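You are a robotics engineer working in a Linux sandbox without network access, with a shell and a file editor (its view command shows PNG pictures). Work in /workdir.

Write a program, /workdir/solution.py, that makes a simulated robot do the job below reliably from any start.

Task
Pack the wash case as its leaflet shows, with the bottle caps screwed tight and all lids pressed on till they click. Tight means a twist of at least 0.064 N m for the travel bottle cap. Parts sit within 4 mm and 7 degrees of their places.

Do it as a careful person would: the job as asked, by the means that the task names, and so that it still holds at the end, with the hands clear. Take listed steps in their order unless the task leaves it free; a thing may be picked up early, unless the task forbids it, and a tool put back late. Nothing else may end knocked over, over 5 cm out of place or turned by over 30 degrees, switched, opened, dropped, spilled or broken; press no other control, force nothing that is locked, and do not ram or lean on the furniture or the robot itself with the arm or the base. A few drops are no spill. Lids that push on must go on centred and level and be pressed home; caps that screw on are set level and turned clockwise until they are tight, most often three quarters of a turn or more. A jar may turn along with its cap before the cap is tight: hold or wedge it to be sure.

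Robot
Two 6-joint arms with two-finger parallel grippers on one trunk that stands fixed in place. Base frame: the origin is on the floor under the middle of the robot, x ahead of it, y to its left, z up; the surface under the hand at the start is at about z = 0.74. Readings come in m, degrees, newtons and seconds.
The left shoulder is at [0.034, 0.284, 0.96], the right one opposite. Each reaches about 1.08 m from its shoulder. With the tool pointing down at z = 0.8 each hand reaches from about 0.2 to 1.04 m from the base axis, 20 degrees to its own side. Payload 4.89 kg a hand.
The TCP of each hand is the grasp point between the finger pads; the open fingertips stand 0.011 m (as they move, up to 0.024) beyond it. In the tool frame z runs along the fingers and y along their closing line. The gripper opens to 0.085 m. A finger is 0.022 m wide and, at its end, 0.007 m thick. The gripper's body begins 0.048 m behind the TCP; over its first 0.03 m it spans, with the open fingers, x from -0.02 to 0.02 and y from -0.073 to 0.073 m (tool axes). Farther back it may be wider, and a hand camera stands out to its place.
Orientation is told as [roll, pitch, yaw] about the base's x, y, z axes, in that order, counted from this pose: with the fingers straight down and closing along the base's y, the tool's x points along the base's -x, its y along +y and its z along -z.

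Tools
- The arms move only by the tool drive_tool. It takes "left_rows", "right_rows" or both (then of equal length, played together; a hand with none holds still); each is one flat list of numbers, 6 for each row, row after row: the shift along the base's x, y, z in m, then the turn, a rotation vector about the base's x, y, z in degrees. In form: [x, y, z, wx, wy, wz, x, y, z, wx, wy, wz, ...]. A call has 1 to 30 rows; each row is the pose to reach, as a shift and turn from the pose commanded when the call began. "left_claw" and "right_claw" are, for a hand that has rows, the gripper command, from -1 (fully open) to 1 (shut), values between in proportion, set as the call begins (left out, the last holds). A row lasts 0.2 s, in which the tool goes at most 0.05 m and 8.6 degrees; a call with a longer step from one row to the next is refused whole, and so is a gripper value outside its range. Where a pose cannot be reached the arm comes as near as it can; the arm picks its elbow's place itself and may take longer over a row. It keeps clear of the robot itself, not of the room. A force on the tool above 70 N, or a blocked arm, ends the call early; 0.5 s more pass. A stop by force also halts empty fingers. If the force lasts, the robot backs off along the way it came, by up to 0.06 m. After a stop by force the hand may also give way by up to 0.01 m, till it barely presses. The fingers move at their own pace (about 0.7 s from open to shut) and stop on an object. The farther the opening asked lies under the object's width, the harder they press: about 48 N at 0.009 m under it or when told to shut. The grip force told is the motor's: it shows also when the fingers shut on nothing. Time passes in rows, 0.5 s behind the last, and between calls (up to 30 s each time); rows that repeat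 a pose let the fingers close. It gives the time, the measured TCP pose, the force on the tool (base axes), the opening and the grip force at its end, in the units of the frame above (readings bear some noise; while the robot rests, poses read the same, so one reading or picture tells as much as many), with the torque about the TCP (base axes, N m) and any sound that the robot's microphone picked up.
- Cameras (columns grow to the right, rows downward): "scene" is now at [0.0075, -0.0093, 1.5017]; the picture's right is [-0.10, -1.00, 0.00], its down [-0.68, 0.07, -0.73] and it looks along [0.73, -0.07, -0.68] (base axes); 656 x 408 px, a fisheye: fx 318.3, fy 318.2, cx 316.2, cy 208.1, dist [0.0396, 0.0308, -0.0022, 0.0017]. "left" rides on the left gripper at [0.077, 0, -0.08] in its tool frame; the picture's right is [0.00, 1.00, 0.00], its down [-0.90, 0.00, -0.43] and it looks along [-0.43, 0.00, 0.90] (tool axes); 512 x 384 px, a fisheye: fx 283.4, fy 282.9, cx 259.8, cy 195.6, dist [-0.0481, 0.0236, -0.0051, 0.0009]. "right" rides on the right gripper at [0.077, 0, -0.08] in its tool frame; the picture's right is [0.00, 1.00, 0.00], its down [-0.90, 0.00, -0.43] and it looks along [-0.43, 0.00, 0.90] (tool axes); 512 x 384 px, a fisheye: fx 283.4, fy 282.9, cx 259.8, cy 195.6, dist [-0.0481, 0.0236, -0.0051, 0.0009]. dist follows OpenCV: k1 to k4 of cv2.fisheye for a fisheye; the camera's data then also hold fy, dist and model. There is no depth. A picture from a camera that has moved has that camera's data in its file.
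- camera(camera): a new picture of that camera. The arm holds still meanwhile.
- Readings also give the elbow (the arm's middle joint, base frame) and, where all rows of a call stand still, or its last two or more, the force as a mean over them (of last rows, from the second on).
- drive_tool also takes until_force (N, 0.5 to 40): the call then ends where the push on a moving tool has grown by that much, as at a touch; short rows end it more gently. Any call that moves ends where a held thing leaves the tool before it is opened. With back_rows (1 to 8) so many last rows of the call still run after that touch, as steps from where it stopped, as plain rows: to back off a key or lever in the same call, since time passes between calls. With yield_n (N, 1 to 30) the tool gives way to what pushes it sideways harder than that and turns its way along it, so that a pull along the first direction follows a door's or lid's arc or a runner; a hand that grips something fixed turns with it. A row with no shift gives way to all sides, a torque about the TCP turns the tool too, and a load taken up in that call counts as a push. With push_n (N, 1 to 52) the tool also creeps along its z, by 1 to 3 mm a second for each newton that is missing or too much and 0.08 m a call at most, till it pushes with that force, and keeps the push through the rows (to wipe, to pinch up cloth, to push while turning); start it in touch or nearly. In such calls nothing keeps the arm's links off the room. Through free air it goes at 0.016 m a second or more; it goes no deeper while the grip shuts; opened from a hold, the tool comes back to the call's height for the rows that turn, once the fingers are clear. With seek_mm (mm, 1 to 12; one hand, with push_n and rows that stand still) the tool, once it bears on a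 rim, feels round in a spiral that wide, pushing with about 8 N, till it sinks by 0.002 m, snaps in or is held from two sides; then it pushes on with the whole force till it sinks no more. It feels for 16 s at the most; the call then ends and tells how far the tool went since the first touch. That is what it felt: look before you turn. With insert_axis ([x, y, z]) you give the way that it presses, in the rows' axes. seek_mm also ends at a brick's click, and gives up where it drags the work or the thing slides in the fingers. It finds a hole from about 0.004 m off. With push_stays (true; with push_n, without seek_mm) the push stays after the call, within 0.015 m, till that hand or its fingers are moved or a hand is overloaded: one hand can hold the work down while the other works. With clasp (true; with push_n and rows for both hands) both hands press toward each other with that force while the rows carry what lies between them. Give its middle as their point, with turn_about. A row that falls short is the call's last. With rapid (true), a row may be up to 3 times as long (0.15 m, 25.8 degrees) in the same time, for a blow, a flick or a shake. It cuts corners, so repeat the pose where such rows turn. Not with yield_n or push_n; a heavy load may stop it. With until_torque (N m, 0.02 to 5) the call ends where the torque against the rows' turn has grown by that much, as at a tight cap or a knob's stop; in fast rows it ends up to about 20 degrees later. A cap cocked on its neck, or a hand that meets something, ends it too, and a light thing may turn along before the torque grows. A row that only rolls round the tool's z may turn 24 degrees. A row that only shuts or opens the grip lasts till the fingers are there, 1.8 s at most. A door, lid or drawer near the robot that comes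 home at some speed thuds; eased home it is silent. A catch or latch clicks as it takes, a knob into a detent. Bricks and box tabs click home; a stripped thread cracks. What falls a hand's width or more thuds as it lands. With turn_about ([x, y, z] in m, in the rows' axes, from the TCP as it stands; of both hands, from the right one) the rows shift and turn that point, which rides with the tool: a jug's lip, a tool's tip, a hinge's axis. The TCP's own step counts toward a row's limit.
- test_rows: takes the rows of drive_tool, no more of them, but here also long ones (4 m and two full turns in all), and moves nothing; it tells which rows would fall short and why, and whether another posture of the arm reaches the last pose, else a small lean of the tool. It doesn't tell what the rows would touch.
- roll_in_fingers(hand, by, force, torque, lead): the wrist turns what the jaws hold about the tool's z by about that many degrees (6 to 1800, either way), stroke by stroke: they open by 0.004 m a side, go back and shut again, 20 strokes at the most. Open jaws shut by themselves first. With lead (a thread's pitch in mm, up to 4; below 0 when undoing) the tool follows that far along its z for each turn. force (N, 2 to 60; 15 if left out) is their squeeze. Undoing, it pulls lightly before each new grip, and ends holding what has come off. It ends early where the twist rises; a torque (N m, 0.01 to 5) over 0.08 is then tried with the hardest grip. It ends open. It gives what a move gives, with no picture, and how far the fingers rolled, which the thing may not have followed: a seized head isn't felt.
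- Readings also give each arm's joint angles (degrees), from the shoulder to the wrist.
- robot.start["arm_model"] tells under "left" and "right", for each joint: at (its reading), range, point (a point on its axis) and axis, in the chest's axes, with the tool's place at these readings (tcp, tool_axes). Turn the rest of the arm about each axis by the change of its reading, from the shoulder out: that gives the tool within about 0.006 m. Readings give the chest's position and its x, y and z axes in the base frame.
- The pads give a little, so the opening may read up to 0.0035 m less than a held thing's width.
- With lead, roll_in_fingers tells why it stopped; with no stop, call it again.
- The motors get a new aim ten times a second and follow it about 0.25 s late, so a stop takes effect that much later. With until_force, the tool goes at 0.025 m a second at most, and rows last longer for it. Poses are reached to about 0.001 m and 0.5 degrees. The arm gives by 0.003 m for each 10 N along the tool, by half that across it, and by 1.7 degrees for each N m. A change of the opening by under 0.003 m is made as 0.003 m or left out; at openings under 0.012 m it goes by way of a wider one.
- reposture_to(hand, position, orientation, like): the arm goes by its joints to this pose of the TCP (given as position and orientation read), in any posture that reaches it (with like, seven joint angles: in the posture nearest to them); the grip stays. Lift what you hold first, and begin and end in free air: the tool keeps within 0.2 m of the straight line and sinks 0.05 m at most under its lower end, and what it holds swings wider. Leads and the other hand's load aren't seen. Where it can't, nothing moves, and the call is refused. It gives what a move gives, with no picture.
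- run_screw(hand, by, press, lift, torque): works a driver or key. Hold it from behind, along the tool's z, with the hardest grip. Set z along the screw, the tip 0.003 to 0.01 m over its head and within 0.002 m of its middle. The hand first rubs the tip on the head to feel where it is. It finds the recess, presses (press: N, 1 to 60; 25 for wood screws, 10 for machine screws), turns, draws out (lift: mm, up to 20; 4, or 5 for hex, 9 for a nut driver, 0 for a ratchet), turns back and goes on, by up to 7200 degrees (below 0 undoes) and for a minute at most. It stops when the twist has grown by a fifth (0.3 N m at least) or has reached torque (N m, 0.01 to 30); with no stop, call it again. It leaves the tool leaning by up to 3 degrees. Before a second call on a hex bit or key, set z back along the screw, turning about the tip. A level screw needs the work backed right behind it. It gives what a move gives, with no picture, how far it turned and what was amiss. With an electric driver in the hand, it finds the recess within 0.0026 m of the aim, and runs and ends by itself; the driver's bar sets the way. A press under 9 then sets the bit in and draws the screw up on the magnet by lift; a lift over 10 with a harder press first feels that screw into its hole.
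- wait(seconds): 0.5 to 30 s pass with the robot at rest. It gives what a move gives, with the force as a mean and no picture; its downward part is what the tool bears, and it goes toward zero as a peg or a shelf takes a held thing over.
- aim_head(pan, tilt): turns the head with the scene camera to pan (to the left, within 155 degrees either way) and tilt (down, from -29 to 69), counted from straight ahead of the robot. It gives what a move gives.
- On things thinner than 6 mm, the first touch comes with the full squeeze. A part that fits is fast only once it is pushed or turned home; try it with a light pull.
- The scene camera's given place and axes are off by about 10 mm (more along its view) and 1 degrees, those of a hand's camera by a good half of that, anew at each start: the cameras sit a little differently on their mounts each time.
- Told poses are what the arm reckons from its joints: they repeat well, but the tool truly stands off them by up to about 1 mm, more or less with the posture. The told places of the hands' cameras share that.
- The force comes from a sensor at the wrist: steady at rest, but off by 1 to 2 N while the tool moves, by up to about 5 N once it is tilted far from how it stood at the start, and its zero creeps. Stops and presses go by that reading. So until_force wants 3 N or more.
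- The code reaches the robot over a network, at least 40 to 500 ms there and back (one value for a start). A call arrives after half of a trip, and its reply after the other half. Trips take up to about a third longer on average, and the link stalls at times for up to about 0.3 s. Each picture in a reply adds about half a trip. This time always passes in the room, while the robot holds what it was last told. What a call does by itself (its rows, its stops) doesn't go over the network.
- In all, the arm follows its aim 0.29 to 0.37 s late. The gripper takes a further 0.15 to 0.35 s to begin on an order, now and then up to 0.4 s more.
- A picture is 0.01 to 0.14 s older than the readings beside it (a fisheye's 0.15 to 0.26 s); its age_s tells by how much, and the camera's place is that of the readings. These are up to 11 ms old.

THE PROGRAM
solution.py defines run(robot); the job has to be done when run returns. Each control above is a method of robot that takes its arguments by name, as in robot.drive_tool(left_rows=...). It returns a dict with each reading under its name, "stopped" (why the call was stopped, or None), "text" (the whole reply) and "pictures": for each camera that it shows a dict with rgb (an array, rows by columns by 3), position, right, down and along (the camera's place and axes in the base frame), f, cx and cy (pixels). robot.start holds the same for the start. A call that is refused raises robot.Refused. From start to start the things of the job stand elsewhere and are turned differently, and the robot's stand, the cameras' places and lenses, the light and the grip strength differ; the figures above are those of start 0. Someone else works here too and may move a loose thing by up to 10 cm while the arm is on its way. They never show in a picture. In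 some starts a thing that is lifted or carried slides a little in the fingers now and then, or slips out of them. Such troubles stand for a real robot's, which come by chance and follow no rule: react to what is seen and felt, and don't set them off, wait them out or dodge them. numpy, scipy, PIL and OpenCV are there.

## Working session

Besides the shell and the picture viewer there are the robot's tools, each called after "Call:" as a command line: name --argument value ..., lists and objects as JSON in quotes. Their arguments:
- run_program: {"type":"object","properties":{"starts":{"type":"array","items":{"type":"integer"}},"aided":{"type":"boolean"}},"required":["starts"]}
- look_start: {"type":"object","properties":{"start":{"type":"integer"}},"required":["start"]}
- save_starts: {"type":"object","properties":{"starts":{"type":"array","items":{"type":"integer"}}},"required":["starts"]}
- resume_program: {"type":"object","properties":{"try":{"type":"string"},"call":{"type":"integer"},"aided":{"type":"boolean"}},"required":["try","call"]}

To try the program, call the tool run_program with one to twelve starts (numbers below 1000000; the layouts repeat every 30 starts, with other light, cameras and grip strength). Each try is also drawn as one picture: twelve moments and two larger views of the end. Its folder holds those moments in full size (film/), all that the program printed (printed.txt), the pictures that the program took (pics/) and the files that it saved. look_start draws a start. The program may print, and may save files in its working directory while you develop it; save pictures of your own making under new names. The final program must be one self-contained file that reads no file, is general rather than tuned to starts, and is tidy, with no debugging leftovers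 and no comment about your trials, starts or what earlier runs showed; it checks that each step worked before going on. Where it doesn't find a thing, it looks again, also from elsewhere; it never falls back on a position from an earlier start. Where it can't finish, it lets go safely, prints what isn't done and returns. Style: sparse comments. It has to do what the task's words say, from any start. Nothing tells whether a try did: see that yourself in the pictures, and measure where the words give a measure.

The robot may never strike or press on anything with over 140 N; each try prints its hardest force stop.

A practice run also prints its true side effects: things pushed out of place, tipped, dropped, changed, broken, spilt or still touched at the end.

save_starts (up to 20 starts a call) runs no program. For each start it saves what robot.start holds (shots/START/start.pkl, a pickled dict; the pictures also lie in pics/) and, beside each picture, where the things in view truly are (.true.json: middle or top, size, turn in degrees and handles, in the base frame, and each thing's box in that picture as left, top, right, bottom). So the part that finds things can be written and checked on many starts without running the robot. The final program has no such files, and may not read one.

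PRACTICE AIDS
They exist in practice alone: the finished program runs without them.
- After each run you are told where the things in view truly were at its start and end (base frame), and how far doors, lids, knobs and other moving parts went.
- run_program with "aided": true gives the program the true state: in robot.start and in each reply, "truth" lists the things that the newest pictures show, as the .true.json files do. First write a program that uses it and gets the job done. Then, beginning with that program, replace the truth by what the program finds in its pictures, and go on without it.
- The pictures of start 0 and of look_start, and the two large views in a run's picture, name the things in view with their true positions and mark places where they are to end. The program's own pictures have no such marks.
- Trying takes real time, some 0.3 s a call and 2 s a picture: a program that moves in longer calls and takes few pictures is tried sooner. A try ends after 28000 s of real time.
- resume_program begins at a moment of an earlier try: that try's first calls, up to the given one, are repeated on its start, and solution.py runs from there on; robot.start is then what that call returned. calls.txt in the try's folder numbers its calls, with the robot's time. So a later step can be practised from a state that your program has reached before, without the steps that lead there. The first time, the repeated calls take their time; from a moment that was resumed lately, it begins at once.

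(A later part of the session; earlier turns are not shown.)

```bash
cd /workdir/dev; cat src/10_base.py src/20_parts.py src/30_view.py
```

```text
"""Packs the wash case as its leaflet shows, guided by the hand cameras and by touch."""
from dataclasses import dataclass, field
from functools import lru_cache

import cv2
import numpy as np
from scipy.ndimage import gaussian_filter1d
from scipy.sparse import csgraph, csr_matrix
from scipy.spatial.transform import Rotation

MM = 0.001
TABLE = 0.74
UP = np.array([0.0, 0.0, 1.0])
FINGERS_DOWN = np.diag([-1.0, 1.0, -1.0, 1.0])


class Trouble(Exception):
    """A step did not work out."""


class Moved(Trouble):
    """Things no longer stand as they did when the step was planned."""


# ---------------------------------------------------------------- poses

def frame(shift=(0, 0, 0), turn=(0, 0, 0)):
    """Pose from a shift in metres and a rotation vector in degrees."""
    pose = np.eye(4)
    pose[:3, :3] = cv2.Rodrigues(np.radians(np.asarray(turn, float)))[0]
    pose[:3, 3] = shift
    return pose


def upright(x=0.0, y=0.0, z=0.0, yaw=0.0):
    return frame((x, y, z), (0, 0, yaw))


def tool_pose(position, yaw, pitch=0.0, roll=0.0):
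    return upright(*position, yaw) @ frame(turn=(0, pitch, 0)) @ frame(turn=(roll, 0, 0)) @ FINGERS_DOWN


def tool_angles(pose):
    return Rotation.from_matrix((pose @ FINGERS_DOWN)[:3, :3]).as_euler("ZYX", degrees=True)


def shifted(pose, shift):
    change = np.zeros(np.shape(shift)[:-1] + (4, 4))
    change[..., :3, 3] = shift
    return pose + change


def lifted(pose, height):
    return shifted(pose, np.multiply.outer(height, UP))


def nudged(pose, shift, turn):
    """The pose shifted along, and turned in its place about, the base's axes."""
    return frame(pose[:3, 3] + shift, turn) @ shifted(pose, -pose[:3, 3])


def turn_between(a, b):
    return Rotation.from_matrix(b[:3, :3] @ a[:3, :3].T).as_rotvec(degrees=True)


def put(pose, points):
    return points @ np.swapaxes(pose[..., :3, :3], -1, -2) + pose[..., None, :3, 3]


def yaw_of(pose):
    return np.degrees(np.arctan2(pose[1, 0], pose[0, 0]))


def lean_of(pose):
    return np.degrees(np.arccos(np.clip(pose[2, 2], -1, 1)))


def wrap(angle):
    return (angle + 180) % 360 - 180


def norm(v):
    return np.linalg.norm(v, axis=-1)


def unit(v):
    return v / np.maximum(norm(v), 1e-12)[..., None]


def dot(a, b):
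    return (a * b).sum(-1)


inverse = np.linalg.inv
# ---------------------------------------------------------------- the things, in millimetres

CIRCLE = np.array([(np.cos(angle), np.sin(angle)) for angle in (np.arange(40) + 0.5) * np.pi / 20])


class Solid:
    """A rounded box or cylinder; each level is a height and how far the side is set in there."""

    def __init__(self, half_x, half_y, radius, levels, x=0.0, y=0.0):
        corners = np.sign(CIRCLE) * (half_x - radius, half_y - radius) + (x, y)
        self.points = MM * np.vstack([np.c_[corners + (radius - inset) * CIRCLE, np.full(40, z)]
                                      for z, inset in levels])
        low, high = levels[0][0], levels[-1][0]
        self.middle = MM * np.array([x, y, (low + high) / 2])
        self.core = MM * np.array([half_x - radius, half_y - radius])
        self.radius, self.half_height = MM * radius, MM * (high - low) / 2

    def distance(self, points):
        offset = np.abs(points - self.middle)
        x, y = offset[..., 0] - self.core[0], offset[..., 1] - self.core[1]
        side = np.hypot(np.maximum(x, 0), np.maximum(y, 0)) + np.minimum(np.maximum(x, y), 0) - self.radius
        top = offset[..., 2] - self.half_height
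        return np.hypot(np.maximum(side, 0), np.maximum(top, 0)) + np.minimum(np.maximum(side, top), 0)


def cylinder(radius, levels, x=0.0, y=0.0):
    return Solid(radius, radius, radius, levels, x, y)


@dataclass
class Hold:
    """A way to grip a part: its width there, the height of the fingertips, the way across it."""
    width: float
    tips: float
    yaw: float = 0.0
    aside: float = 0.0
    cost: float = 0.0


@dataclass
class Kind:
    colour: str
    seen: list
    holds: list = field(default_factory=list)
    squeeze: float = 8.0
    oblong: bool = False
    unseen: list = field(default_factory=list)
    holes: list = field(default_factory=list)

    def __post_init__(self):
        self.solids = self.seen + self.unseen
        self.points = np.vstack([solid.points for solid in self.solids])
        self.height = self.points[:, 2].max()
        self.radius = norm(self.points[:, :2]).max()

    def distance(self, points):
        return np.min([solid.distance(points) for solid in self.solids], axis=0)


def bottle(colour):
    return Kind(colour, [cylinder(18, [(0, 1), (1, 0), (64, 0), (70, 5)]), cylinder(10.5, [(70, 0), (83, 0)])],
                [Hold(36, 42)])


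def pot(colour):
    return Kind(colour, [cylinder(21, [(0, 1), (1, 0), (20.5, 0)]), cylinder(17.3, [(20, 0), (27.8, 0)])],
                [Hold(42, 11.5)], squeeze=3.5)


TUBE = Kind("teal", [cylinder(12.6, [(0, 2), (2, 0), (94, 0), (96.8, 1.2), (98, 4)])], [Hold(25.5, 68)])
CAP = Kind("white", [cylinder(15, [(0, 0), (19.5, 0), (20.5, 1)])], [Hold(30, 6)])
POT_LID = Kind("white", [cylinder(21, [(0, 0), (15.6, 0), (16.3, 0.7)])], [Hold(42, 3.5)])
DISH = Kind("red", [Solid(40, 28, 5, [(0, 1.4), (1.4, 0), (10, 0)]), Solid(36.8, 24.8, 2, [(10, 0), (18.5, 0)])],
            [Hold(73.5, 11.5, 90, aside, abs(aside) / 30) for aside in (0, -15, 15)], oblong=True)
SOAP = Kind("soap", [Solid(31, 19, 7.5, [(0, 7), (2, 2), (7, 0), (17, 0), (22, 2), (24, 7)])],
            [Hold(62, 11, 90), Hold(38, 11, cost=0.5)], squeeze=4.5, oblong=True)
DISH_LID = Kind("red", [Solid(39.9, 27.9, 5, [(0, 0.5), (0.5, 0), (17.6, 0), (20.4, 1.2), (21.6, 4)])],
                [Hold(80, 10, 90, aside, abs(aside) / 30) for aside in (0, -19, 19)], oblong=True)
CASE_LID = Kind("navy", [Solid(39.1, 6.4, 1, [(105.3, 0), (114, 0)])]
                + [Solid(4.5, 6.4, 1, [(90, 0), (106, 0)], x) for x in (-34.6, 34.6)],
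                [Hold(13.5, 94)], squeeze=14, oblong=True, unseen=[Solid(109, 71.5, 8, [(0, 0), (90, 0)])])
CASE = Kind("tray", [Solid(105.2, 67.8, 6, [(25, 0), (34, 0)])], oblong=True,
            unseen=[Solid(109, 71.5, 8, [(0, 0), (25, 0)])],
            holes=[(-74.2, 32.3, 18.7), (-22.1, 32.3, 18.7), (30.1, 32.3, 18.7), (79.4, 32.3, 13.7)])


@dataclass
class Seat:
    """Where a part's foot belongs on its host; how much higher it stands on the rim, and when just set in."""
    x: float
    y: float
    z: float
    rim: float
    loose: float = 0.0
    fasten: str = ""


# The leaflet's steps in their order: name, kind, host, seat.
PACKING = [
    ("shampoo bottle", bottle("pink"), "wash case", Seat(-74.2, 32.3, 8, 26)),
    ("shower gel bottle", bottle("green"), "wash case", Seat(-22.1, 32.3, 8, 26)),
    ("conditioner bottle", bottle("yellow"), "wash case", Seat(30.1, 32.3, 8, 26)),
    *[(f"{name} bottle's cap", CAP, f"{name} bottle", Seat(0, 0, 70, 13, 5, "screw"))
      for name in ("shampoo", "shower gel", "conditioner")],
    ("toothbrush tube", TUBE, "wash case", Seat(79.4, 32.3, 5, 29)),
    ("day cream pot", pot("orange"), "wash case", Seat(-74.2, -31.1, 25, 9)),
    ("night cream pot", pot("purple"), "wash case", Seat(-19.1, -31.1, 25, 9)),
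    *[(f"{name} cream pot's lid", POT_LID, f"{name} cream pot", Seat(0, 0, 22, 6, 1, "press"))
      for name in ("day", "night")],
    ("soap dish", DISH, "wash case", Seat(54.1, -31.1, 26, 8)),
    ("soap", SOAP, "soap dish", Seat(0, 0, 5, 14, 3.5)),
    ("soap dish lid", DISH_LID, "soap dish", Seat(0, 0, 12, 7, 1, "press")),
    ("wash case lid", CASE_LID, "wash case", Seat(0, 0, 24, 10, 1, "press")),
]
# ---------------------------------------------------------------- pictures

# Log red/green and log blue/green against the table's wood: a span, its tolerance, the least brightness.
COLOURS = {
    "wood": ((0.03, -0.05), (-0.02, 0.04), 0.03, -1.0),
    "pink": ((0.12, 0.35), (0.65, 0.57), 0.06, -1.5),
    "green": ((-0.42, 0.10), (-0.95, -0.10), 0.065, -1.8),
    "yellow": ((-0.10, -0.27), (0.02, -1.30), 0.07, -1.5),
    "orange": ((0.20, -0.20), (0.50, -0.85), 0.08, -1.8),
    "peach": ((0.11, -0.02), (0.26, -0.10), 0.035, -0.4),
    "purple": ((-0.04, 0.55), (0.22, 1.15), 0.07, -1.8),
    "teal": ((-0.55, 0.27), (-1.20, 0.30), 0.065, -1.8),
    "red": ((0.32, 0.23), (1.10, 0.24), 0.07, -1.5),
    "soap": ((-0.13, 0.115), (-0.165, 0.16), 0.02, -0.8),
    "white": ((-0.16, 0.235), (-0.205, 0.285), 0.02, -0.6),
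    "tray": ((-0.245, 0.33), (-0.285, 0.37), 0.02, -0.9),
    "navy": ((-0.33, 0.48), (-0.47, 0.66), 0.05, -2.2),
}

# What glare or shade can make of a colour, and how far that counts.
ALIKE = {"white": {"soap": 0.6}, "tray": {"white": 0.6}, "red": {"pink": 0.8}, "orange": {"peach": 0.9, "red": 0.6}}


def label_colours(rgb):
    logs = np.log(cv2.GaussianBlur(rgb, (0, 0), 0.8) + 8)
    tone = np.dstack([logs[..., 0] - logs[..., 1], logs[..., 2] - logs[..., 1], logs.max(-1)])
    sample = tone[::3, ::3].reshape(-1, 3)
    sample = sample[sample[:, 2] > 3.7]
    wood = np.array([0.205, -0.30, 4.7])
    for spread in (0.2, 0.12, 0.08):
        near = norm(sample[:, :2] - wood[:2]) < spread
        if near.sum() > 100:
            wood = np.median(sample[near], axis=0)
    a, b, light = cv2.split((tone - wood).astype(np.float32))
    best = np.full(a.shape, 3.0, np.float32)
    labels = np.full(a.shape, -1, np.int8)
    for index, ((a0, b0), (a1, b1), tolerance, darkest) in enumerate(COLOURS.values()):
        da, db = a1 - a0, b1 - b0
        along = np.clip(((a - a0) * da + (b - b0) * db) / (da * da + db * db), 0, 1)
        miss = np.hypot(a - a0 - along * da, b - b0 - along * db) / tolerance
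        better = (miss < best) & (light > darkest)
        best[better], labels[better] = miss[better], index
    return labels, light


def told_pose(picture):
    u, _, v = np.linalg.svd(np.c_[picture["right"], picture["down"], picture["along"]])
    pose = frame(picture["position"])
    pose[:3, :3] = u @ v
    return pose


class View:
    """A picture with its lens and place; a hand's picture also knows where the fingers were."""

    def __init__(self, picture, hand=None):
        self.rgb = np.asarray(picture["rgb"], np.float32)
        self.labels, self.light = label_colours(self.rgb)
        self.told = told_pose(picture)
        self.focus = np.array([picture["f"], picture["fy"]])
        self.centre = np.array([picture["cx"], picture["cy"]])
        self.lens = np.r_[np.asarray(picture["dist"], float)[::-1], 1.0]
        self.hand = hand
        if hand:
            self.tool, self.opening = hand.pose, hand.opening

    @property
    def pose(self):
        return self.tool @ self.hand.mount if self.hand else self.told

    def project(self, points):
        pose = self.pose
        local = (points - pose[:3, 3]) @ pose[:3, :3]
        off_axis = np.hypot(local[..., 0], local[..., 1]) + 1e-12
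        angle = np.minimum(np.arctan2(off_axis, local[..., 2]), 1.7)
        bent = angle * np.polyval(self.lens, angle * angle)
        return self.centre + self.focus * local[..., :2] * (bent / off_axis)[..., None]

    def rays(self, pixels):
        offset = (pixels - self.centre) / self.focus
        angle = norm(offset)
        for _ in range(6):
            angle = norm(offset) / np.polyval(self.lens, angle * angle)
        return np.c_[unit(offset) * np.sin(angle)[:, None], np.cos(angle)] @ self.pose[:3, :3].T

    def edges(self):
        """The direction of the edges as a doubled angle, of length near 1 on the crest of a clear one."""
        logs = np.log(cv2.GaussianBlur(self.rgb, (0, 0), 1.2) + 8)
        doubled = ((cv2.Sobel(logs, -1, 1, 0) + 1j * cv2.Sobel(logs, -1, 0, 1)) ** 2).sum(-1)
        doubled /= cv2.dilate(np.abs(doubled), np.ones((5, 5))) + 0.2
        return np.dstack([doubled.real, doubled.imag]).astype(np.float32)

    def remoteness(self, point):
        """The distance to a point, counted longer towards the picture's edge; infinite outside it."""
        half = np.array(self.labels.shape[::-1]) / 2
        offset = self.project(point) - half
        inside = (np.abs(offset) < half).all()
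        return norm(self.pose[:3, 3] - point) * (1 + (norm(offset) / 260) ** 2) if inside else np.inf

    def where(self, colour):
        weights = {colour: 1.0, **ALIKE.get(colour, {})}
        return np.array([weights.get(name, 0) for name in COLOURS] + [0], np.float32)[self.labels]

    def cover(self, clouds, grow=0):
        """Mask of the pixels that convex point clouds cover."""
        mask = np.zeros(self.labels.shape, np.uint8)
        for cloud in clouds:
            hull = cv2.convexHull(self.project(cloud).astype(np.float32))
            cv2.fillConvexPoly(mask, np.round(hull * 8).astype(np.int32), 1, shift=3)
        return widened(mask, grow)


def widened(image, cells):
    return cv2.dilate(image, cv2.getStructuringElement(cv2.MORPH_ELLIPSE, (2 * cells + 1,) * 2))


def sample(image, pixels, outside=0.0, smooth=cv2.INTER_LINEAR):
    return cv2.remap(image, pixels.astype(np.float32), None, smooth, borderValue=outside)
```

```bash
cd /workdir/dev; cat src/35_fit.py src/40_arm.py
```

```text
# ---------------------------------------------------------------- fitting shapes to pictures

def outline(view, kind, pose, count=90):
    """Points along a thing's silhouette, with its direction there, in the base frame."""
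    to_camera = inverse(view.pose) @ pose
    hulls = []
    for solid in kind.seen:
        local = put(to_camera, solid.points)
        if local[:, 2].min() < 0.01:
            return np.zeros((0, 3)), np.zeros((0, 3))
        flat = local[:, :2] / local[:, 2:]
        order = cv2.convexHull(flat.astype(np.float32), returnPoints=False).ravel()
        order = np.r_[order, order[0]]
        hulls.append((solid.points[order], flat[order]))
    spacing = sum(norm(np.diff(flat, axis=0)).sum() for _, flat in hulls) / (3 * count)
    points, directions = [], []
    for ring, seen in hulls:
        run = np.r_[0, np.cumsum(norm(np.diff(seen, axis=0)))]
        marks = np.arange(spacing / 2, run[-1], spacing)
        here = np.stack([np.interp(marks, run, axis) for axis in ring.T], -1)
        along = unit(np.diff(ring, axis=0)[np.searchsorted(run, marks) - 1])
        local = put(to_camera, here)
        keep = np.ones(len(here), bool)
        for other, flat in hulls:
            if other is not ring:
                sides = unit(np.diff(flat, axis=0))
                offset = (local[:, :2] / local[:, 2:])[:, None] - flat[:-1]
                keep &= (sides[:, 0] * offset[..., 1] - sides[:, 1] * offset[..., 0]).min(1) < -0.002
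        points.append(here[keep])
        directions.append(along[keep])
    chosen = np.linspace(0, sum(map(len, points)), count, endpoint=False).astype(int)
    points, directions = [np.vstack(points)[chosen]], [np.vstack(directions)[chosen]]
    for x, y, radius in kind.holes:
        points.append(np.c_[MM * ((x, y) + radius * CIRCLE), np.full(len(CIRCLE), kind.height)])
        directions.append(np.c_[CIRCLE[:, ::-1] * (-1, 1), np.zeros(len(CIRCLE))])
    return put(pose, np.vstack(points)), np.vstack(directions) @ pose[:3, :3].T


def trace(view, own, hidden, points, directions, reach, lenient=False):
    """Looks across an outline for the edge of the colour `own`; if lenient, any clear edge will do instead.

    Gives the visible points, their normals in the picture, and the pixels of the edge (NaN if none).
    """
    pixels = view.project(points)
    height, width = hidden.shape
    column, row = np.clip(np.round(pixels).astype(int), 0, (width - 1, height - 1)).T
    shown = (hidden[row, column] == 0) & (np.abs(pixels - (width / 2, height / 2)) < (width / 2 - 5, height / 2 - 5)).all(1)
    points, pixels = points[shown], pixels[shown]
    if not len(points):
        return points, pixels, pixels
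    along = unit(view.project(points + 1e-4 * directions[shown]) - pixels)
    normals = along[:, ::-1] * (1, -1)
    steps = np.arange(-reach - 4, reach + 4.1, 0.5)
    line = pixels[:, None] + normals[:, None] * steps[:, None]
    colour = sum(sample(view.rgb, line + aside * along[:, None], smooth=cv2.INTER_CUBIC) for aside in (-1.3, 0, 1.3))
    colour = (colour + np.roll(colour, 1, 1) + np.roll(colour, -1, 1)) / 9
    own = cv2.blur(sample(own, line), (4, 1))
    change = np.roll(colour, -1, 1) - np.roll(colour, 1, 1)
    # Shading changes brightness, the edge changes hue too: brightness counts less.
    brighter = dot(change, unit(np.roll(colour, 4, 1) + 1))
    strength = np.sqrt(np.maximum(dot(change, change) - 0.92 * brighter ** 2, 0))
    before, after = np.roll(strength, 1, 1), np.roll(strength, -1, 1)
    contrast = np.roll(own, 5, 1) - 0.8 * np.roll(own, -5, 1)
    usable = (contrast > 0.3) & (strength > 1.2)
    if lenient:
        usable |= (contrast > -0.2) & (strength > max(2.5, 3.5 * np.percentile(strength, 30)))
    usable &= (strength >= before) & (strength > after) & (np.abs(steps) <= reach) & (sample(hidden, line, 1) == 0)
    score = usable * np.maximum(contrast, 0.25) * np.sqrt(strength) * np.exp(-0.5 * (steps / reach) ** 2)
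    best = np.arange(len(points)), score.argmax(1)
    bend = np.minimum(before[best] + after[best] - 2 * strength[best], -1e-6)
    offset = steps[best[1]] + 0.25 * (before[best] - after[best]) / bend
    return points, normals, pixels + normals * np.where(usable[best], offset, np.nan)[:, None]


@dataclass
class Fit:
    pose: np.ndarray
    shown: int
    matched: int

    @property
    def share(self):
        return self.matched / (self.shown + 5)

    @property
    def sure(self):
        return self.matched >= 28 and self.share >= 0.52

    @property
    def absent(self):
        return self.shown >= 45 and self.share < 0.25


def fit(kind, pose, views, masks, give, about=None, floor=0.0, reach=12.0, lenient=False, calibrate=False):
    """Moves `pose` till the outline lies on the edges in all views.

    `give` is how far it is expected to move along (mm) and round (degrees) the axes of `about`.
    With `calibrate`, the mount of the views' camera is corrected as well.
    """
    about = pose if about is None else about
    relative = inverse(about) @ pose
    scale = np.r_[give, np.array([8, 8, 8, 1, 1, 1]) * calibrate] * np.tile(np.repeat([MM, np.pi / 180], 3), 2)
    owns = [view.where(kind.colour) for view in views]
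    state = np.zeros(12)
    hand = views[0].hand
    mount = hand.mount if calibrate else None
    for span in np.maximum(reach * 0.6 ** np.arange(np.ceil(np.log(reach / 2) / np.log(1 / 0.6)) + 2), 2):
        rows, misses, shown = [], [], 0
        for view, own, hidden in zip(views, owns, masks):
            points, directions = outline(view, kind, pose, 160 if kind is CASE else 90)
            above = points[:, 2] > floor
            points, normals, edges = trace(view, own, hidden, points[above], directions[above], span, lenient)
            shown += len(points)
            found = np.isfinite(edges[:, 0])
            points, normals, edges = points[found], normals[found], edges[found]
            pixels = view.project(points)
            slope = dot(view.project(points + 1e-5 * np.eye(3)[:, None]) - pixels, normals).T / 1e-5
            pivot, camera = (pose @ inverse(relative))[:3, 3], view.pose
            rows.append(np.c_[slope @ about[:3, :3], np.cross(points - pivot, slope) @ about[:3, :3],
                              -slope @ camera[:3, :3], -np.cross(points - camera[:3, 3], slope) @ camera[:3, :3]])
            misses.append(dot(edges - pixels, normals))
        rows, misses = np.vstack(rows) * scale, np.concatenate(misses)
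        step = np.zeros(12)
        for tolerance in (1.0, 0.5, 0.25, 0.25):
            weighted = rows.T / (1 + ((misses - rows @ step) / (span * tolerance)) ** 2)
            step = np.linalg.solve(weighted @ rows + np.eye(12), weighted @ misses - state)
        state += step
        change = state * scale
        pose = about @ frame(change[:3], np.degrees(change[3:6])) @ relative
        if calibrate:
            hand.mount = mount @ frame(change[6:9], np.degrees(change[9:]))
    return Fit(pose, shown, int((np.abs(misses - rows @ step) < 1.1).sum()))


class Imprint:
    """The edges that a part shows when just gripped, from which to tell how it has slid between the pads."""

    def __init__(self, part, view, hidden):
        edges = view.edges()
        own = view.cover([put(part.pose, solid.points) for solid in part.kind.seen], 2) > hidden
        rows, columns = np.argwhere(own & (norm(edges) > 0.55)).T
        chosen = slice(None, None, len(rows) // 500 + 1)
        self.edges = edges[rows[chosen], columns[chosen]]
        rays = view.rays(np.c_[columns, rows][chosen])
        points = view.pose[:3, 3] + rays[:, None] * np.arange(0.05, 0.25, MM / 2)[:, None]
        gaps = np.min([solid.distance(put(inverse(part.pose), points)) for solid in part.kind.seen], axis=0)
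        points = points[np.arange(len(points)), np.maximum(gaps, 0).argmin(1)]
        self.points = put(inverse(part.pose), points)
        pads = part.pose @ upright(0, part.hold.aside * MM, (part.hold.tips + 8) * MM)
        pads = upright(*pads[:3, 3], tool_angles(view.tool)[0])
        self.pads_in_tool, self.part_in_pads = inverse(view.tool) @ pads, inverse(pads) @ part.pose

    def slid(self, slides):
        """The part's poses in the tool frame after slides: across and up (mm), and round the closing line."""
        poses = np.tile(np.eye(4), (len(slides), 1, 1))
        poses[:, :3, :3] = Rotation.from_euler("y", slides[:, 2:], degrees=True).as_matrix()
        poses[:, (0, 2), 3] = slides[:, :2] * MM
        return self.pads_in_tool @ poses @ self.part_in_pads

    def follow(self, view, local):
        """The part's pose in the tool frame if one matches clearly better than `local`, else None."""
        if len(self.points) < 30:
            return None
        edges = view.edges()

        def match(poses):
            return dot(sample(edges, view.project(put(view.tool @ poses, self.points))), self.edges).mean(1)

        best = np.array([0, -5, 0])
        for steps, size in ((8, 1.0), (3, 0.3)):
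            grid = np.stack(np.meshgrid(*[np.arange(-steps, steps + 1)] * 3), -1).reshape(-1, 3)
            slides = best + grid * size * (0.7, 1.0, 1.5)
            scores = match(self.slid(slides)) - 0.012 * norm(slides / (1.5, 4, 3))
            best = slides[scores.argmax()]
        return self.slid(best[None])[0] if match(local[None])[0] < 0.72 * scores.max() else None
# ---------------------------------------------------------------- the arm and the gripper

def tip_reach(opening):
    """How far the fingertips stand beyond the TCP."""
    return np.sqrt(0.0575 ** 2 - (opening / 2 - 0.0055) ** 2) - 0.033


def link(sections, spacing):
    """Surface points of a bar through sections (half width in x, y from, y to, z), all in mm."""
    sections = np.array(sections, float)
    points = []
    for start, end in zip(sections, sections[1:]):
        for half, inner, outer, z in np.linspace(start, end, int(np.abs(end - start).max() / spacing) + 2):
            points += [(x, y, z) for x in np.linspace(-half, half, int(2 * half / spacing) + 2) for y in (inner, outer)]
    return MM * np.array(points)


@lru_cache(maxsize=None)
def gripper(opening):
    """The gripper's convex pieces as point clouds in the tool frame."""
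    pad, tip = opening / 2 / MM, tip_reach(opening) / MM
    elbow = 73 - 0.0021 * (85 - 2 * pad) ** 2
    finger = [link([(11, pad, pad + 7.5, tip), (11, pad, pad + 7.5, tip - 38)], 7),
              link([(7.5, pad + 7, pad + 13, tip - 6), (7.5, pad + 7, pad + 13, tip - 40)], 8),
              link([(18, pad + 2, pad + 14, tip - 38), (16, pad + 1, pad + 31, tip - 45),
                    (15, pad + 18, pad + 33, tip - 54)], 9),
              link([(15, pad + 18, pad + 33, tip - 54), (15, elbow - 18, elbow, tip - 92)], 15),
              link([(20, pad + 1, pad + 15, tip - 44), (20, 6, 21, -75)], 20)]
    palm = link([(16, -18, 18, -48), (20, -42, 42, -78)], 16)
    return finger + [piece * (1, -1, 1) for piece in finger] + [palm]


# The hand's body, its camera and the block opposite, as spheres in the tool frame.
HAND_SPHERES = MM * np.array([(0, 0, -125, 46), (0, 0, -165, 44), (0, 0, -205, 44), (78, 0, -96, 21),
                              (52, 0, -110, 12), (-42, 0, -92, 21), (-42, 0, -108, 21)])


def hand_points(opening, load=None):
    """Middles and radii of spheres that stand for the hand and what it holds."""
    points = np.vstack(gripper(opening) + ([] if load is None else [load]) + [HAND_SPHERES[:, :3]])
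    return points, np.r_[np.zeros(len(points) - len(HAND_SPHERES)), HAND_SPHERES[:, 3]]


def grasp(hold, turn, tilt):
    """The tool's pose in the frame of a part that it grips, tilted about the closing line."""
    off_middle = np.clip(tilt / 4, -6, 6)
    height = hold.tips + (11 - abs(off_middle)) * abs(np.sin(np.radians(tilt)))
    return (upright(0, hold.aside * MM, height * MM) @ tool_pose((0, 0, 0), hold.yaw + turn, tilt)
            @ frame((off_middle * MM, 0, -tip_reach(hold.width * MM))))


@dataclass
class Posture:
    """What the arm does for each of some tool poses."""
    reachable: np.ndarray
    bend: np.ndarray
    wrist: np.ndarray
    yaw: np.ndarray
    joints: np.ndarray


def posture(side, poses):
    axis, across = poses[..., :3, 2], poses[..., :3, 0]
    base = np.array([0.06, 0.42 * side, 0.96])
    outer = poses[..., :3, 3] - 0.2422 * axis
    span = outer - base
    heading = (np.arctan2(span[..., 1], span[..., 0])
               + side * np.arcsin(np.minimum(0.134 / norm(span[..., :2]), 1)))
    ahead = np.stack([np.cos(heading), np.sin(heading), 0 * heading], -1)
    normal = np.cross(UP, ahead)
    middle_axis = unit(np.cross(axis, normal))
    inner = outer - 0.1 * middle_axis
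    out, up = dot(inner - base, ahead), inner[..., 2] - base[2]
    bend = np.arccos(np.clip((out ** 2 + up ** 2 - 0.425 ** 2 - 0.392 ** 2) / (2 * 0.425 * 0.392), -1, 1))
    shoulder = np.arctan2(out, up) - np.arctan2(0.392 * np.sin(bend), 0.425 + 0.392 * np.cos(bend))
    elbow = base + 0.425 * (np.sin(shoulder)[..., None] * ahead + np.cos(shoulder)[..., None] * UP)
    forearm_end = inner + 0.134 * side * normal
    wrist = np.degrees(np.arctan2(dot(np.cross(middle_axis, across), axis), -dot(middle_axis, across)))
    yaw = np.degrees(np.arctan2(-poses[..., 0, 1], poses[..., 1, 1]))
    yaw = wrist + np.degrees(heading) + wrap(yaw - wrist - np.degrees(heading))
    bend = np.degrees(bend)
    reachable = (bend > 14) & (bend < 135) & (np.abs(wrist) < 168) & (np.abs(dot(axis, normal)) < 0.92)
    joints = np.stack([outer, inner, forearm_end, (2 * forearm_end + elbow) / 3, elbow], -2)
    return Posture(reachable, bend, wrist, yaw, joints)
```

```bash
cd /workdir/dev; cat src/45_world.py src/50_hand.py
```

```text
# ---------------------------------------------------------------- the table and what stands on it

TABLE_SIZE = np.array([0.60, 1.05])


def plan_grid(pose, size, cell, z):
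    """Points of a level grid round `pose`; rows run along its x."""
    x, y = np.meshgrid(*(np.arange(-(n // 2), n // 2 + 1) * cell for n in np.round(np.divide(size, cell))),
                       indexing="ij")
    return put(pose, np.stack([x, y, np.full(x.shape, z - pose[2, 3])], -1))


def find_table(views, guess=None):
    """Pose of the table top: the rectangle of its size that holds the most wood."""
    marks = [np.where(view.labels == 0, 1, -0.05 * (view.light > -0.6)).astype(np.float32) for view in views]
    stages = [(0.01, 2.0, 30, 0.6)] * (guess is None) + [(0.004, 0.5, 5, 0.05), (0.002, 0.15, 3, 0.008)]
    pose = upright(0.7, 0, TABLE) if guess is None else guess
    for cell, step, steps, slack in stages:
        size = np.round(TABLE_SIZE / cell / 2).astype(int) * 2 + 1
        extent = TABLE_SIZE + 2 * slack + (0.9 if slack > 0.1 else 0.06)
        grid = plan_grid(pose, extent, cell, TABLE)
        wood = sum(sample(mark, view.project(grid)) for view, mark in zip(views, marks))
        middle = (np.array(wood.shape[::-1]) - 1) / 2
        best = -np.inf
        for yaw in np.arange(-steps, steps + 1) * step:
            turned = cv2.warpAffine(wood, cv2.getRotationMatrix2D(middle, -yaw, 1), wood.shape[::-1])
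            held = cv2.blur(turned, tuple(size[::-1]), borderType=cv2.BORDER_CONSTANT)
            _, most, _, at = cv2.minMaxLoc(held)
            if most > best:
                best, found = most, pose @ upright(yaw=yaw) @ upright(*((at - middle)[::-1] * cell))
        pose = found
    return pose if best > 0.2 else None


def find_leaflet(views, table):
    """Pose of the middle of the leaflet's lower edge: the foremost place of its size that hides the wood."""
    best = -np.inf
    for yaw in np.arange(-15, 16, 1.5):
        pose = table @ upright(0.19, 0, 0, yaw)
        grid = plan_grid(pose, (0.36, 0.64), 0.004, TABLE)
        wood = np.max([sample(view.where("wood"), view.project(grid)) for view in views], axis=0)
        score = -cv2.blur(wood, (103, 47)) - 0.004 * np.arange(len(grid))[:, None] / 4
        score = score[23:-23, 52:-52]
        if score.max() > best:
            at = np.unravel_index(score.argmax(), score.shape)
            best, found = score.max(), upright(*grid[23:, 52:][at], yaw_of(pose)) @ upright(-0.093)
    return found


# The walls in the table's frame, and the leaflet on its stand in its own.
BACK_WALL, LEFT_WALL, LEFT_WALL_END = 0.325, 0.548, -0.64
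LEAFLET_SLOPE, LEAFLET_HEIGHT, LEAFLET_HALF_WIDTH, LEAFLET_DEPTH = 0.52, 0.27, 0.215, 0.195
LEAFLET = np.array([(x, y, z) for z in np.linspace(0, LEAFLET_HEIGHT, 6) for x in (LEAFLET_SLOPE * z, LEAFLET_DEPTH)
                    for y in np.linspace(-LEAFLET_HALF_WIDTH, LEAFLET_HALF_WIDTH, 8)])

# How far a pose is expected to be off: along (mm) and round (degrees) the thing's own axes.
NEARLY = np.array([6, 6, 0, 0, 0, 8])
ROUGHLY = np.array([15, 15, 0, 0, 0, 8])
GRIPPED = np.array([1, 1, 0, 0, 0, 0.4])
SEATED = np.array([0.7, 0.7, 0, 0, 0, 0.7])
FIXED = np.zeros(6)


class Thing:
    """A part on the table, in the case or in a hand; its pose is None while it is not known."""

    def __init__(self, name, kind, host=None, seat=None):
        self.name, self.kind, self.host, self.seat = name, kind, host, seat
        self.parent = self.local = self.last_seen = self.hold = self.imprint = None
        self.seen_from = np.inf
        self.sought = self.done = False

    @property
    def pose(self):
        if self.parent is None:
            return self.local
        return None if self.parent.pose is None else self.parent.pose @ self.local

    def set(self, pose, parent=None):
        self.parent = parent
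        self.local = inverse(parent.pose) @ pose if parent else pose

    def lose(self):
        self.last_seen = self.middle if self.pose is not None else self.last_seen
        self.set(None)
        self.seen_from, self.sought = np.inf, False

    @property
    def middle(self):
        return put(self.pose, self.kind.seen[0].middle[None])[0]

    @property
    def home(self):
        return self.host.pose @ frame(MM * np.array([self.seat.x, self.seat.y, self.seat.z]))

    def stands_on(self, other):
        return isinstance(self.parent, Thing) and (self.parent is other or self.parent.stands_on(other))

    @property
    def floor(self):
        """The height under which the tray hides it."""
        return TABLE + CASE.height + 0.5 * MM if isinstance(self.parent, Thing) else 0.0

    def clouds(self):
        return [np.maximum(put(self.pose, solid.points), (-9, -9, self.floor)) for solid in self.kind.solids]


class World:
    def __init__(self, things):
        self.things = things
        self.table = self.leaflet = None

    def known(self):
        return [thing for thing in self.things if thing.pose is not None]

    def missing(self):
        return [thing for thing in self.things if thing.local is None]

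    def standing(self):
        return [thing for thing in self.known() if not isinstance(thing.parent, Hand)]

    def skyline(self):
        tops = [put(thing.pose, thing.kind.points)[:, 2].max() for thing in self.standing()]
        return max(tops + [TABLE + CASE_LID.height]) + 0.014

    def relief(self, margin):
        """A function that gives, for points, the height of whatever stands within a margin of them."""
        cell, corner = 3 * MM, np.array([0.0, -0.9])
        heights = np.full((600, 600), TABLE, np.float32)
        clouds = [cloud for thing in self.standing() for cloud in thing.clouds()]
        for cloud in sorted(clouds, key=lambda cloud: cloud[:, 2].max()):
            hull = cv2.convexHull(np.round((cloud[:, :2] - corner) / cell).astype(np.int32))
            cv2.fillConvexPoly(heights, hull, cloud[:, 2].max())
        heights = widened(heights, round(margin / cell))
        return lambda points: sample(heights, (points[..., :2] - corner) / cell, TABLE, cv2.INTER_NEAREST)

    def edge_gap(self, points):
        return (TABLE_SIZE / 2 - np.abs(put(inverse(self.table), points)[..., :2])).min(-1)

    def room_gap(self, points):
        x, y, _ = np.moveaxis(put(inverse(self.table), points), -1, 0)
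        walls = np.minimum(np.maximum(LEFT_WALL - y, LEFT_WALL_END - x), BACK_WALL - x)
        x, y, z = np.moveaxis(put(inverse(self.leaflet), points), -1, 0)
        face = (LEAFLET_SLOPE * z - x) / np.hypot(1, LEAFLET_SLOPE)
        return np.minimum(walls, np.max([face, np.abs(y) - LEAFLET_HALF_WIDTH, z - LEAFLET_HEIGHT], axis=0))

    def room_cost(self, hand, poses, local, radii, margin):
        """A cost for each tool pose that grows as the arm nears the room or its limits, and is infinite at them."""
        arm = posture(hand.side, poses)
        gap = np.minimum((self.room_gap(put(poses, local)) - radii).min(-1), self.room_gap(arm.joints).min(-1) - 0.06)
        cost = (np.maximum(0.03 - gap, 0) / 0.012) ** 2 + (np.maximum(28 - arm.bend, 0) / 14) ** 2
        cost += (np.maximum(np.abs(arm.wrist) - 140, 0) / 25) ** 2
        return np.where(arm.reachable & (gap > margin), cost, np.inf)

    def crowding(self, hand, poses, opening, load=None, ignore=None, margin=MM):
        """The room's cost with one for nearing the things; infinite where the hand would touch them or the table."""
        local, radii = hand_points(opening, load)
        cost = np.full(len(poses), np.inf)
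        clear = (put(poses, local)[..., 2] - radii).min(1) > TABLE + 1.5 * MM
        index = np.flatnonzero(clear & posture(hand.side, poses).reachable)
        points = put(poses[index], local)
        total = self.room_cost(hand, poses[index], local, radii, margin + 7 * MM)
        for thing in self.standing():
            if thing is not ignore:
                middle = put(thing.pose, UP[None] * thing.kind.height / 2)[0]
                reach = np.hypot(thing.kind.radius, thing.kind.height / 2) + 0.01
                rows, columns = np.nonzero(points[..., 2] - radii < middle[2] + reach)
                near = norm(points[rows, columns] - middle) < reach + radii[columns]
                rows, columns = rows[near], columns[near]
                gaps = thing.kind.distance(put(inverse(thing.pose), points[rows, columns])) - radii[columns]
                gap = np.ones(len(index))
                np.minimum.at(gap, rows, gaps)
                total += np.where(gap > margin, (np.maximum(7 * MM - gap, 0) / (4 * MM)) ** 2, np.inf)
        cost[index] = total
        return cost

    @staticmethod
    def fingers(view):
        pieces = [put(view.tool, piece) for piece in gripper(view.opening)] if view.hand else []
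        return view.cover(pieces, 3 if view.hand and view.hand.calibrated else 14)

    def hidden(self, view, thing):
        """Mask of where the picture cannot show the thing's outline."""
        points = np.vstack(thing.clouds()[:len(thing.kind.seen)])[::7]
        rays = np.linspace(points, view.pose[:3, 3], 48)[1:]
        clouds = []
        for other in self.known():
            if other is not thing:
                in_front = not thing.stands_on(other) and other.kind.distance(put(inverse(other.pose), rays)).min() < 4 * MM
                if in_front or other.stands_on(thing) or other.kind.colour == thing.kind.colour:
                    clouds += other.clouds()
        return view.cover(clouds, 2) | self.fingers(view)

    def measure(self, thing, views, give, guess=None, **options):
        """Fits the thing to the views that show it best; its known pose stays as it is."""
        options.setdefault("lenient", guess is None)
        known = thing.local
        if guess is not None:
            thing.set(guess, thing.parent)
        pose, middle = thing.pose, thing.middle
        views = [view for view in sorted(views, key=lambda view: view.remoteness(middle))[:4]
                 if view.remoteness(middle) < 1.2]
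        masks = [self.hidden(view, thing) for view in views]
        thing.local = known
        if not views:
            return Fit(pose, 0, 0)
        give = give * np.array([1, 1, 1, 1, 1, thing.kind.oblong])
        return fit(thing.kind, pose, views, masks, give, floor=thing.floor, **options)

    def candidates(self, kind, views, count):
        """Upright poses on the table at which the kind's colour fills its shape, and little round it."""
        cell = 4 * MM if kind is CASE else 2.5 * MM
        clouds = [put(self.leaflet, LEAFLET)] + [cloud for thing in self.known() for cloud in thing.clouds()]
        frees = [1 - (view.cover(clouds, 1) | self.fingers(view)).astype(np.float32) for view in views]
        shape = kind.seen[0]
        layers = []
        for level in (0.9,) if kind.oblong else (-0.9, 0.9):
            grid = plan_grid(self.table, TABLE_SIZE, cell, TABLE + shape.middle[2] + shape.half_height * level)
            own = shown = 0
            for view, free in zip(views, frees):
                pixels = view.project(grid)
                own, shown = own + sample(view.where(kind.colour) * free, pixels), shown + sample(free, pixels)
            layers.append((own, shown))
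        filled = np.mean([own / (shown + 0.25) for own, shown in layers], axis=0)
        size = 2 * (norm(shape.core) + shape.radius)
        best, yaws = np.zeros(filled.shape), np.zeros(filled.shape)
        for yaw in range(0, 180, 6) if kind.oblong else (0,):
            depth = shape.distance(plan_grid(upright(yaw=-yaw), (size + 0.03,) * 2, cell, shape.middle[2]))
            inner, outer = depth < 0, (depth > 5 * MM) & (depth < 14 * MM)
            patch = inner / inner.sum() - 0.5 * outer / outer.sum()
            score = cv2.filter2D(filled, -1, patch, borderType=cv2.BORDER_CONSTANT)
            yaws[score > best] = yaw
            best = np.maximum(best, score)
        best *= self.edge_gap(grid) > 0.4 * shape.radius
        found = []
        while len(found) < count and best.max() > 0.2:
            at = np.unravel_index(best.argmax(), best.shape)
            found.append(upright(*grid[at][:2], TABLE, yaw_of(self.table) + yaws[at]))
            best[norm(grid - grid[at]) < max(0.6 * size, 0.025)] = 0
        return found

    def search(self, views, things=None):
        """Looks for the missing things in the views, the large and plain ones first."""
        for thing in sorted(things or self.missing(), key=lambda t: (t.kind.colour == "white", -t.kind.radius)):
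            guesses = self.candidates(thing.kind, views, 5 if thing.kind.colour == "white" else 3)
            if thing.kind is CASE:
                guesses += [guess @ upright(yaw=180) for guess in guesses]
            fits = [self.measure(thing, views, ROUGHLY, guess, reach=14 if thing.kind is CASE else 8)
                    for guess in guesses]
            fits = [found for found in fits if found.sure and self.plausible(thing, found.pose, views)]
            if fits:
                thing.set(max(fits, key=lambda found: found.share).pose)
                thing.seen_from = min(view.remoteness(thing.middle) for view in views)

    def plausible(self, thing, pose, views):
        """Whether the place is free, and whether a red part is hollow just if it should be."""
        middle = put(pose, thing.kind.seen[0].middle[None])
        if any(other.kind.distance(put(inverse(other.pose), middle))[0] < 3 * MM for other in self.standing()):
            return False
        return thing.kind.colour != "red" or (hollowness(pose, views) > 0.12) == (thing.kind is DISH)

    def observe(self, view, wanted=()):
        """Checks the loose things that the view shows, and looks for those that are missing."""
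        for thing in [thing for thing in self.known() if thing.parent is None]:
            remoteness = view.remoteness(thing.middle)
            if remoteness < 0.55:
                found = self.measure(thing, [view], NEARLY, reach=8)
                moved = norm(found.pose[:3, 3] - thing.pose[:3, 3]) > 4 * MM
                if found.sure and (moved or thing in wanted or remoteness < thing.seen_from):
                    thing.set(found.pose)
                    thing.seen_from = remoteness
                elif found.absent:
                    thing.lose()
        self.search([view])


def hollowness(pose, views):
    """How sharply the brightness changes across the top of a red part: little on the lid, much in the dish."""
    grid = plan_grid(pose, (0.068, 0.044), 2 * MM, pose[2, 3] + 0.02)
    for view in sorted(views, key=lambda view: view.remoteness(pose[:3, 3])):
        pixels = view.project(grid)
        red = cv2.erode(sample(view.where("red"), pixels), np.ones((3, 3))) > 0.7
        if red.mean() > 0.35:
            return np.percentile(np.hypot(*np.gradient(sample(view.light, pixels)))[red], 90)
    return 0.0
# ---------------------------------------------------------------- moving a hand

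# Metres of way that a metre of each position and a degree of each angle count for.
WORTH = np.array([1, 1, 1, 0.0015, 0.0015, 0.0015])
LOWER_HALF = unit(np.array([(x - 1, y - 1, -z) for x, y, z in np.ndindex(3, 3, 2)]))


def rows_along(way, step):
    """Tool poses along a way given in coordinates, at most a step or the turn of a row apart."""
    change = np.diff(way, axis=0)
    rows = np.maximum(norm(change[:, :3]) / step, (np.abs(change[:, 3]) + norm(change[:, 4:])) / 8.2)
    run = np.r_[0, np.cumsum(rows + 1e-9)]
    marks = np.linspace(0, run[-1], int(run[-1]) + 2)[1:]
    return [tool_pose(row[:3], *row[3:]) for row in np.stack([np.interp(marks, run, axis) for axis in way.T], -1)]


def cheapest_way(nodes, rates, start, end):
    """A smoothed chain of neighbouring nodes of a lattice that has a cost per metre at each; None if there is none."""
    number = np.arange(rates.size).reshape(rates.shape)
    start, end, rates = number[start], number[end], rates.flatten()
    rates[[start, end]] = 1
    padded = np.pad(number, 1, constant_values=-1)
    windows = np.lib.stride_tricks.sliding_window_view(padded, (3, 3, 3))[..., 1:, :, :].reshape(rates.size, -1)
    here, there = np.nonzero(windows >= 0)[0], windows[windows >= 0]
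    costs = (rates[here] + rates[there]) * (norm((nodes[there] - nodes[here]) * WORTH) + 1e-6)
    graph = csr_matrix((costs, (here, there)), shape=(rates.size,) * 2)
    total, before = csgraph.dijkstra(graph, indices=start, return_predecessors=True)
    if np.isinf(total[end]):
        return None
    chain = [end]
    while chain[0] != start:
        chain.insert(0, before[chain[0]])
    return gaussian_filter1d(nodes[[start] * 3 + chain + [end] * 3], 0.8, axis=0, mode="nearest")


class Hand:
    """One arm: its readings, the pose it was last told, and moves that keep clear of things."""

    def __init__(self, job, name):
        self.job, self.name, self.side = job, name, 1 if name == "left" else -1
        self.aim = self.pose
        self.mount = self.told_mount = inverse(self.pose) @ told_pose(job.robot.start["pictures"][name])
        self.calibrated = False
        self.parked = False

    def read(self, key):
        return np.asarray(self.job.reading[f"{self.name}_{key}"], float)

    @property
    def pose(self):
        return tool_pose(self.read("position"), *self.read("orientation")[::-1])

    @property
    def opening(self):
        return round(float(np.clip(self.read("grip_width"), 0, 0.085)), 4)

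    @property
    def wrench(self):
        return np.r_[self.read("contact_force"), self.read("ft_torque")]

    @property
    def load(self):
        return next((thing for thing in self.job.world.things if thing.parent is self), None)

    def holds(self, hold):
        return self.read("grasp_force") > 6 and abs(self.opening / MM - hold.width) < 4.5

    def check_grip(self):
        part = self.load
        if part and not self.holds(part.hold):
            part.lose()
            raise Trouble(f"the {part.name} slipped out of the fingers")

    def load_points(self):
        return put(self.load.local, self.load.kind.points[::2]) if self.load else None

    def drive(self, poses, opening=None, free=True, **options):
        """Plays tool poses as rows; tells whether it got through without a stop."""
        steps = [(start, end[:3, 3] - start[:3, 3], turn_between(start, end))
                 for start, end in zip([self.aim, *poses], poses)]
        poses = [nudged(start, share * shift, share * turn) for start, shift, turn in steps
                 for share in np.linspace(0, 1, int(max(norm(shift) / 0.048, norm(turn) / 8.4)) + 2)[1:]]
        while poses:
            rows = []
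            while poses and len(rows) < 180 and norm(turn_between(self.aim, poses[0])) < 170:
                last = poses.pop(0)
                rows += [*(last[:3, 3] - self.aim[:3, 3]), *turn_between(self.aim, last)]
            order = {f"{self.name}_rows": [float(value) for value in rows], **options}
            if opening is not None:
                order[f"{self.name}_claw"] = float(np.clip(1 - 2 * opening / 0.085, -1, 1))
            self.job.note(self.job.robot.drive_tool(**order))
            self.aim = self.pose if self.job.reading["stopped"] else last
            self.check_grip()
            if self.job.reading["stopped"]:
                return False
        if free:
            miss, twist = self.pose[:3, 3] - self.aim[:3, 3], turn_between(self.aim, self.pose)
            share = 0.3 if norm(miss) < 1.5 * MM and norm(twist) < 1 else 1.0
            self.aim = nudged(self.aim, share * miss, share * twist)
        return True

    def coordinates(self, pose):
        """Position, yaw, pitch and roll, with the yaw counted the way that the wrist's range allows."""
        return np.r_[pose[:3, 3], posture(self.side, pose).yaw, tool_angles(pose)[1:]]

    def between(self, start, goal, step=0.04):
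        return rows_along(np.array([self.coordinates(start), self.coordinates(goal)]), step)

    def go(self, goal, step=0.04, rest=0, **options):
        return self.drive(self.between(self.aim, goal, step) + [goal] * rest, **options)

    def grip(self, opening, free=True):
        self.drive([self.aim] * 5, opening, free)

    def push(self, force, poses=None, **options):
        """Presses straight down; the arm is then told a deeper pose than `aim` till it is free again."""
        return self.drive(poses or [self.aim] * 6, free=False, push_n=force, insert_axis=[0, 0, -1], **options)

    def raised(self, poses, opening, load=None):
        """The poses, lifted till hand and load pass over everything on the table."""
        points, radii = hand_points(opening, load)
        lowest = (put(poses, points)[..., 2] - radii).min(-1)
        return lifted(poses, np.maximum(self.job.world.skyline() - lowest, 0))

    def passing(self, poses, relief):
        """The poses at the height for travel: high if empty, and low with a load, so that it cannot fall far."""
        if not self.load:
            return self.raised(poses, self.opening)
        points, radii = hand_points(self.opening, self.load_points())
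        points, radii = put(poses, points), radii[:, None]
        balls = radii[:, 0] > 0
        shells = points[:, balls, None] + radii[balls, None] * LOWER_HALF
        points = np.concatenate([points[:, ~balls], shells.reshape(len(poses), -1, 3)], 1)
        return lifted(poses, (relief(points) - points[..., 2]).max(1) + 0.012)

    def route(self, goal):
        """The cheapest way over to the goal, in coordinates, through a lattice of places and stages of the turn."""
        world = self.job.world
        start, end = self.coordinates(self.aim), self.coordinates(goal)
        length, ahead = norm(end[:2] - start[:2]), unit((end[:3] - start[:3] + 1e-9) * (1, 1, 0))
        beyond = np.array([20, 40, 60, 80, 100, 125, 150, 180, 220, 260]) * MM
        along = np.r_[-beyond[::-1], np.linspace(0, length, int(length / 0.02) + 2), length + beyond]
        across = np.r_[-beyond[::-1], 0, beyond]
        places = (along[:, None, None] * ahead + across[:, None] * np.cross(UP, ahead)).reshape(-1, 3)
        local, radii = hand_points(self.opening, self.load_points())
        few = (radii > 0) | (np.arange(len(radii)) % 9 == 0)
        relief, nodes, rates = world.relief(0.015), [], []
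        for stage in np.linspace(start, end, int(norm(end[3:] - start[3:]) / 15) + 2):
            poses = self.passing(shifted(tool_pose((*start[:2], stage[2]), *stage[3:]), places), relief)
            rate = 1 + world.room_cost(self, poses, local[few], radii[few], 4 * MM)
            if self.load:
                fall = put(poses, self.load_points())[..., 2].min(1) - TABLE
                rate += fall / 0.012 + (np.maximum(0.08 - world.edge_gap(poses[:, :3, 3]), 0) / 0.03) ** 2
            nodes.append(np.c_[poses[:, :3, 3], np.tile(stage[3:], (len(poses), 1))])
            rates.append(rate.reshape(len(along), len(across)))
        ends = (0, len(beyond), len(beyond)), (len(rates) - 1, len(along) - len(beyond) - 1, len(beyond))
        way = cheapest_way(np.vstack(nodes), np.array(rates), *ends)
        if way is None:
            raise Trouble(f"the {self.name} hand finds no clear way")
        way = np.array([self.coordinates(pose) for pose in
                        self.passing(np.array([self.aim, *rows_along(way, 0.005)]), world.relief(0.009))])
        run = np.r_[0, np.cumsum(norm(np.diff(way * WORTH * (1, 1, 0, 1, 1, 1), axis=0)))]
        way[:, 2] = (way[:, 2] - 1.5 * np.maximum(np.abs(run[:, None] - run) - 0.005, 0)).max(1)
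        return way

    def travel(self, goal, opening=None):
        self.parked = False
        if not self.load:
            self.rise()
        way = self.route(goal)
        up = rows_along(np.array([self.coordinates(self.aim), way[0]]), 0.015)
        over = rows_along(way, 0.016 if self.load else 0.04)
        down = self.between(over[-1], goal, 0.015)
        if not self.drive(up + up[-1:] + over + over[-1:] + down + [goal], opening):
            raise Trouble(f"the {self.name} hand was stopped on its way")

    def rise(self, rest=0):
        high = self.raised(self.pose, self.opening)
        goal = lifted(self.aim, high[2, 3] - self.aim[2, 3])
        if high[2, 3] - self.pose[2, 3] > 4 * MM and not self.go(goal, 0.02, rest):
            raise Trouble(f"the {self.name} hand was stopped on its way up")

    def park(self):
        if not self.parked:
            spots = np.array([tool_pose((x, y * self.side, 1.03), 0)
                              for x, y in ((0.42, 0.27), (0.36, 0.22), (0.42, 0.2), (0.3, 0.18))])
            self.travel(spots[self.job.world.crowding(self, spots, 0.085).argmin()])
            self.parked = True

    def viewpoint(self, target, distance, turn=0.0):
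        """A free pose from which the camera sees the target from about this side and distance."""
        outward = unit((target - (0.06, 0.42 * self.side, 0)) * (1, 1, 0))
        heading = np.degrees(np.arctan2(outward[1], outward[0]))
        eye = np.array([0.077, 0, -0.08]) + distance * unit(np.array([-0.22, 0, 1]))
        options = np.array([(swing, lean) for swing in (0, 20, -20, 40, -40, 70, -70) for lean in range(0, 56, 8)])
        poses = np.array([frame(target, lean * np.cross(outward, UP)) @ tool_pose((0, 0, 0), heading + turn + swing)
                          @ frame(-eye) for swing, lean in options])
        poses = self.raised(poses, self.opening, self.load_points())
        cost = self.job.world.crowding(self, poses, self.opening, self.load_points())
        cost += (options[:, 0] / 40) ** 2 + (options[:, 1] / 25) ** 2
        return poses[cost.argmin()] if np.isfinite(cost.min()) else None

    def picture(self):
        return View(self.job.robot.camera(camera=self.name)["pictures"][self.name], self)
```

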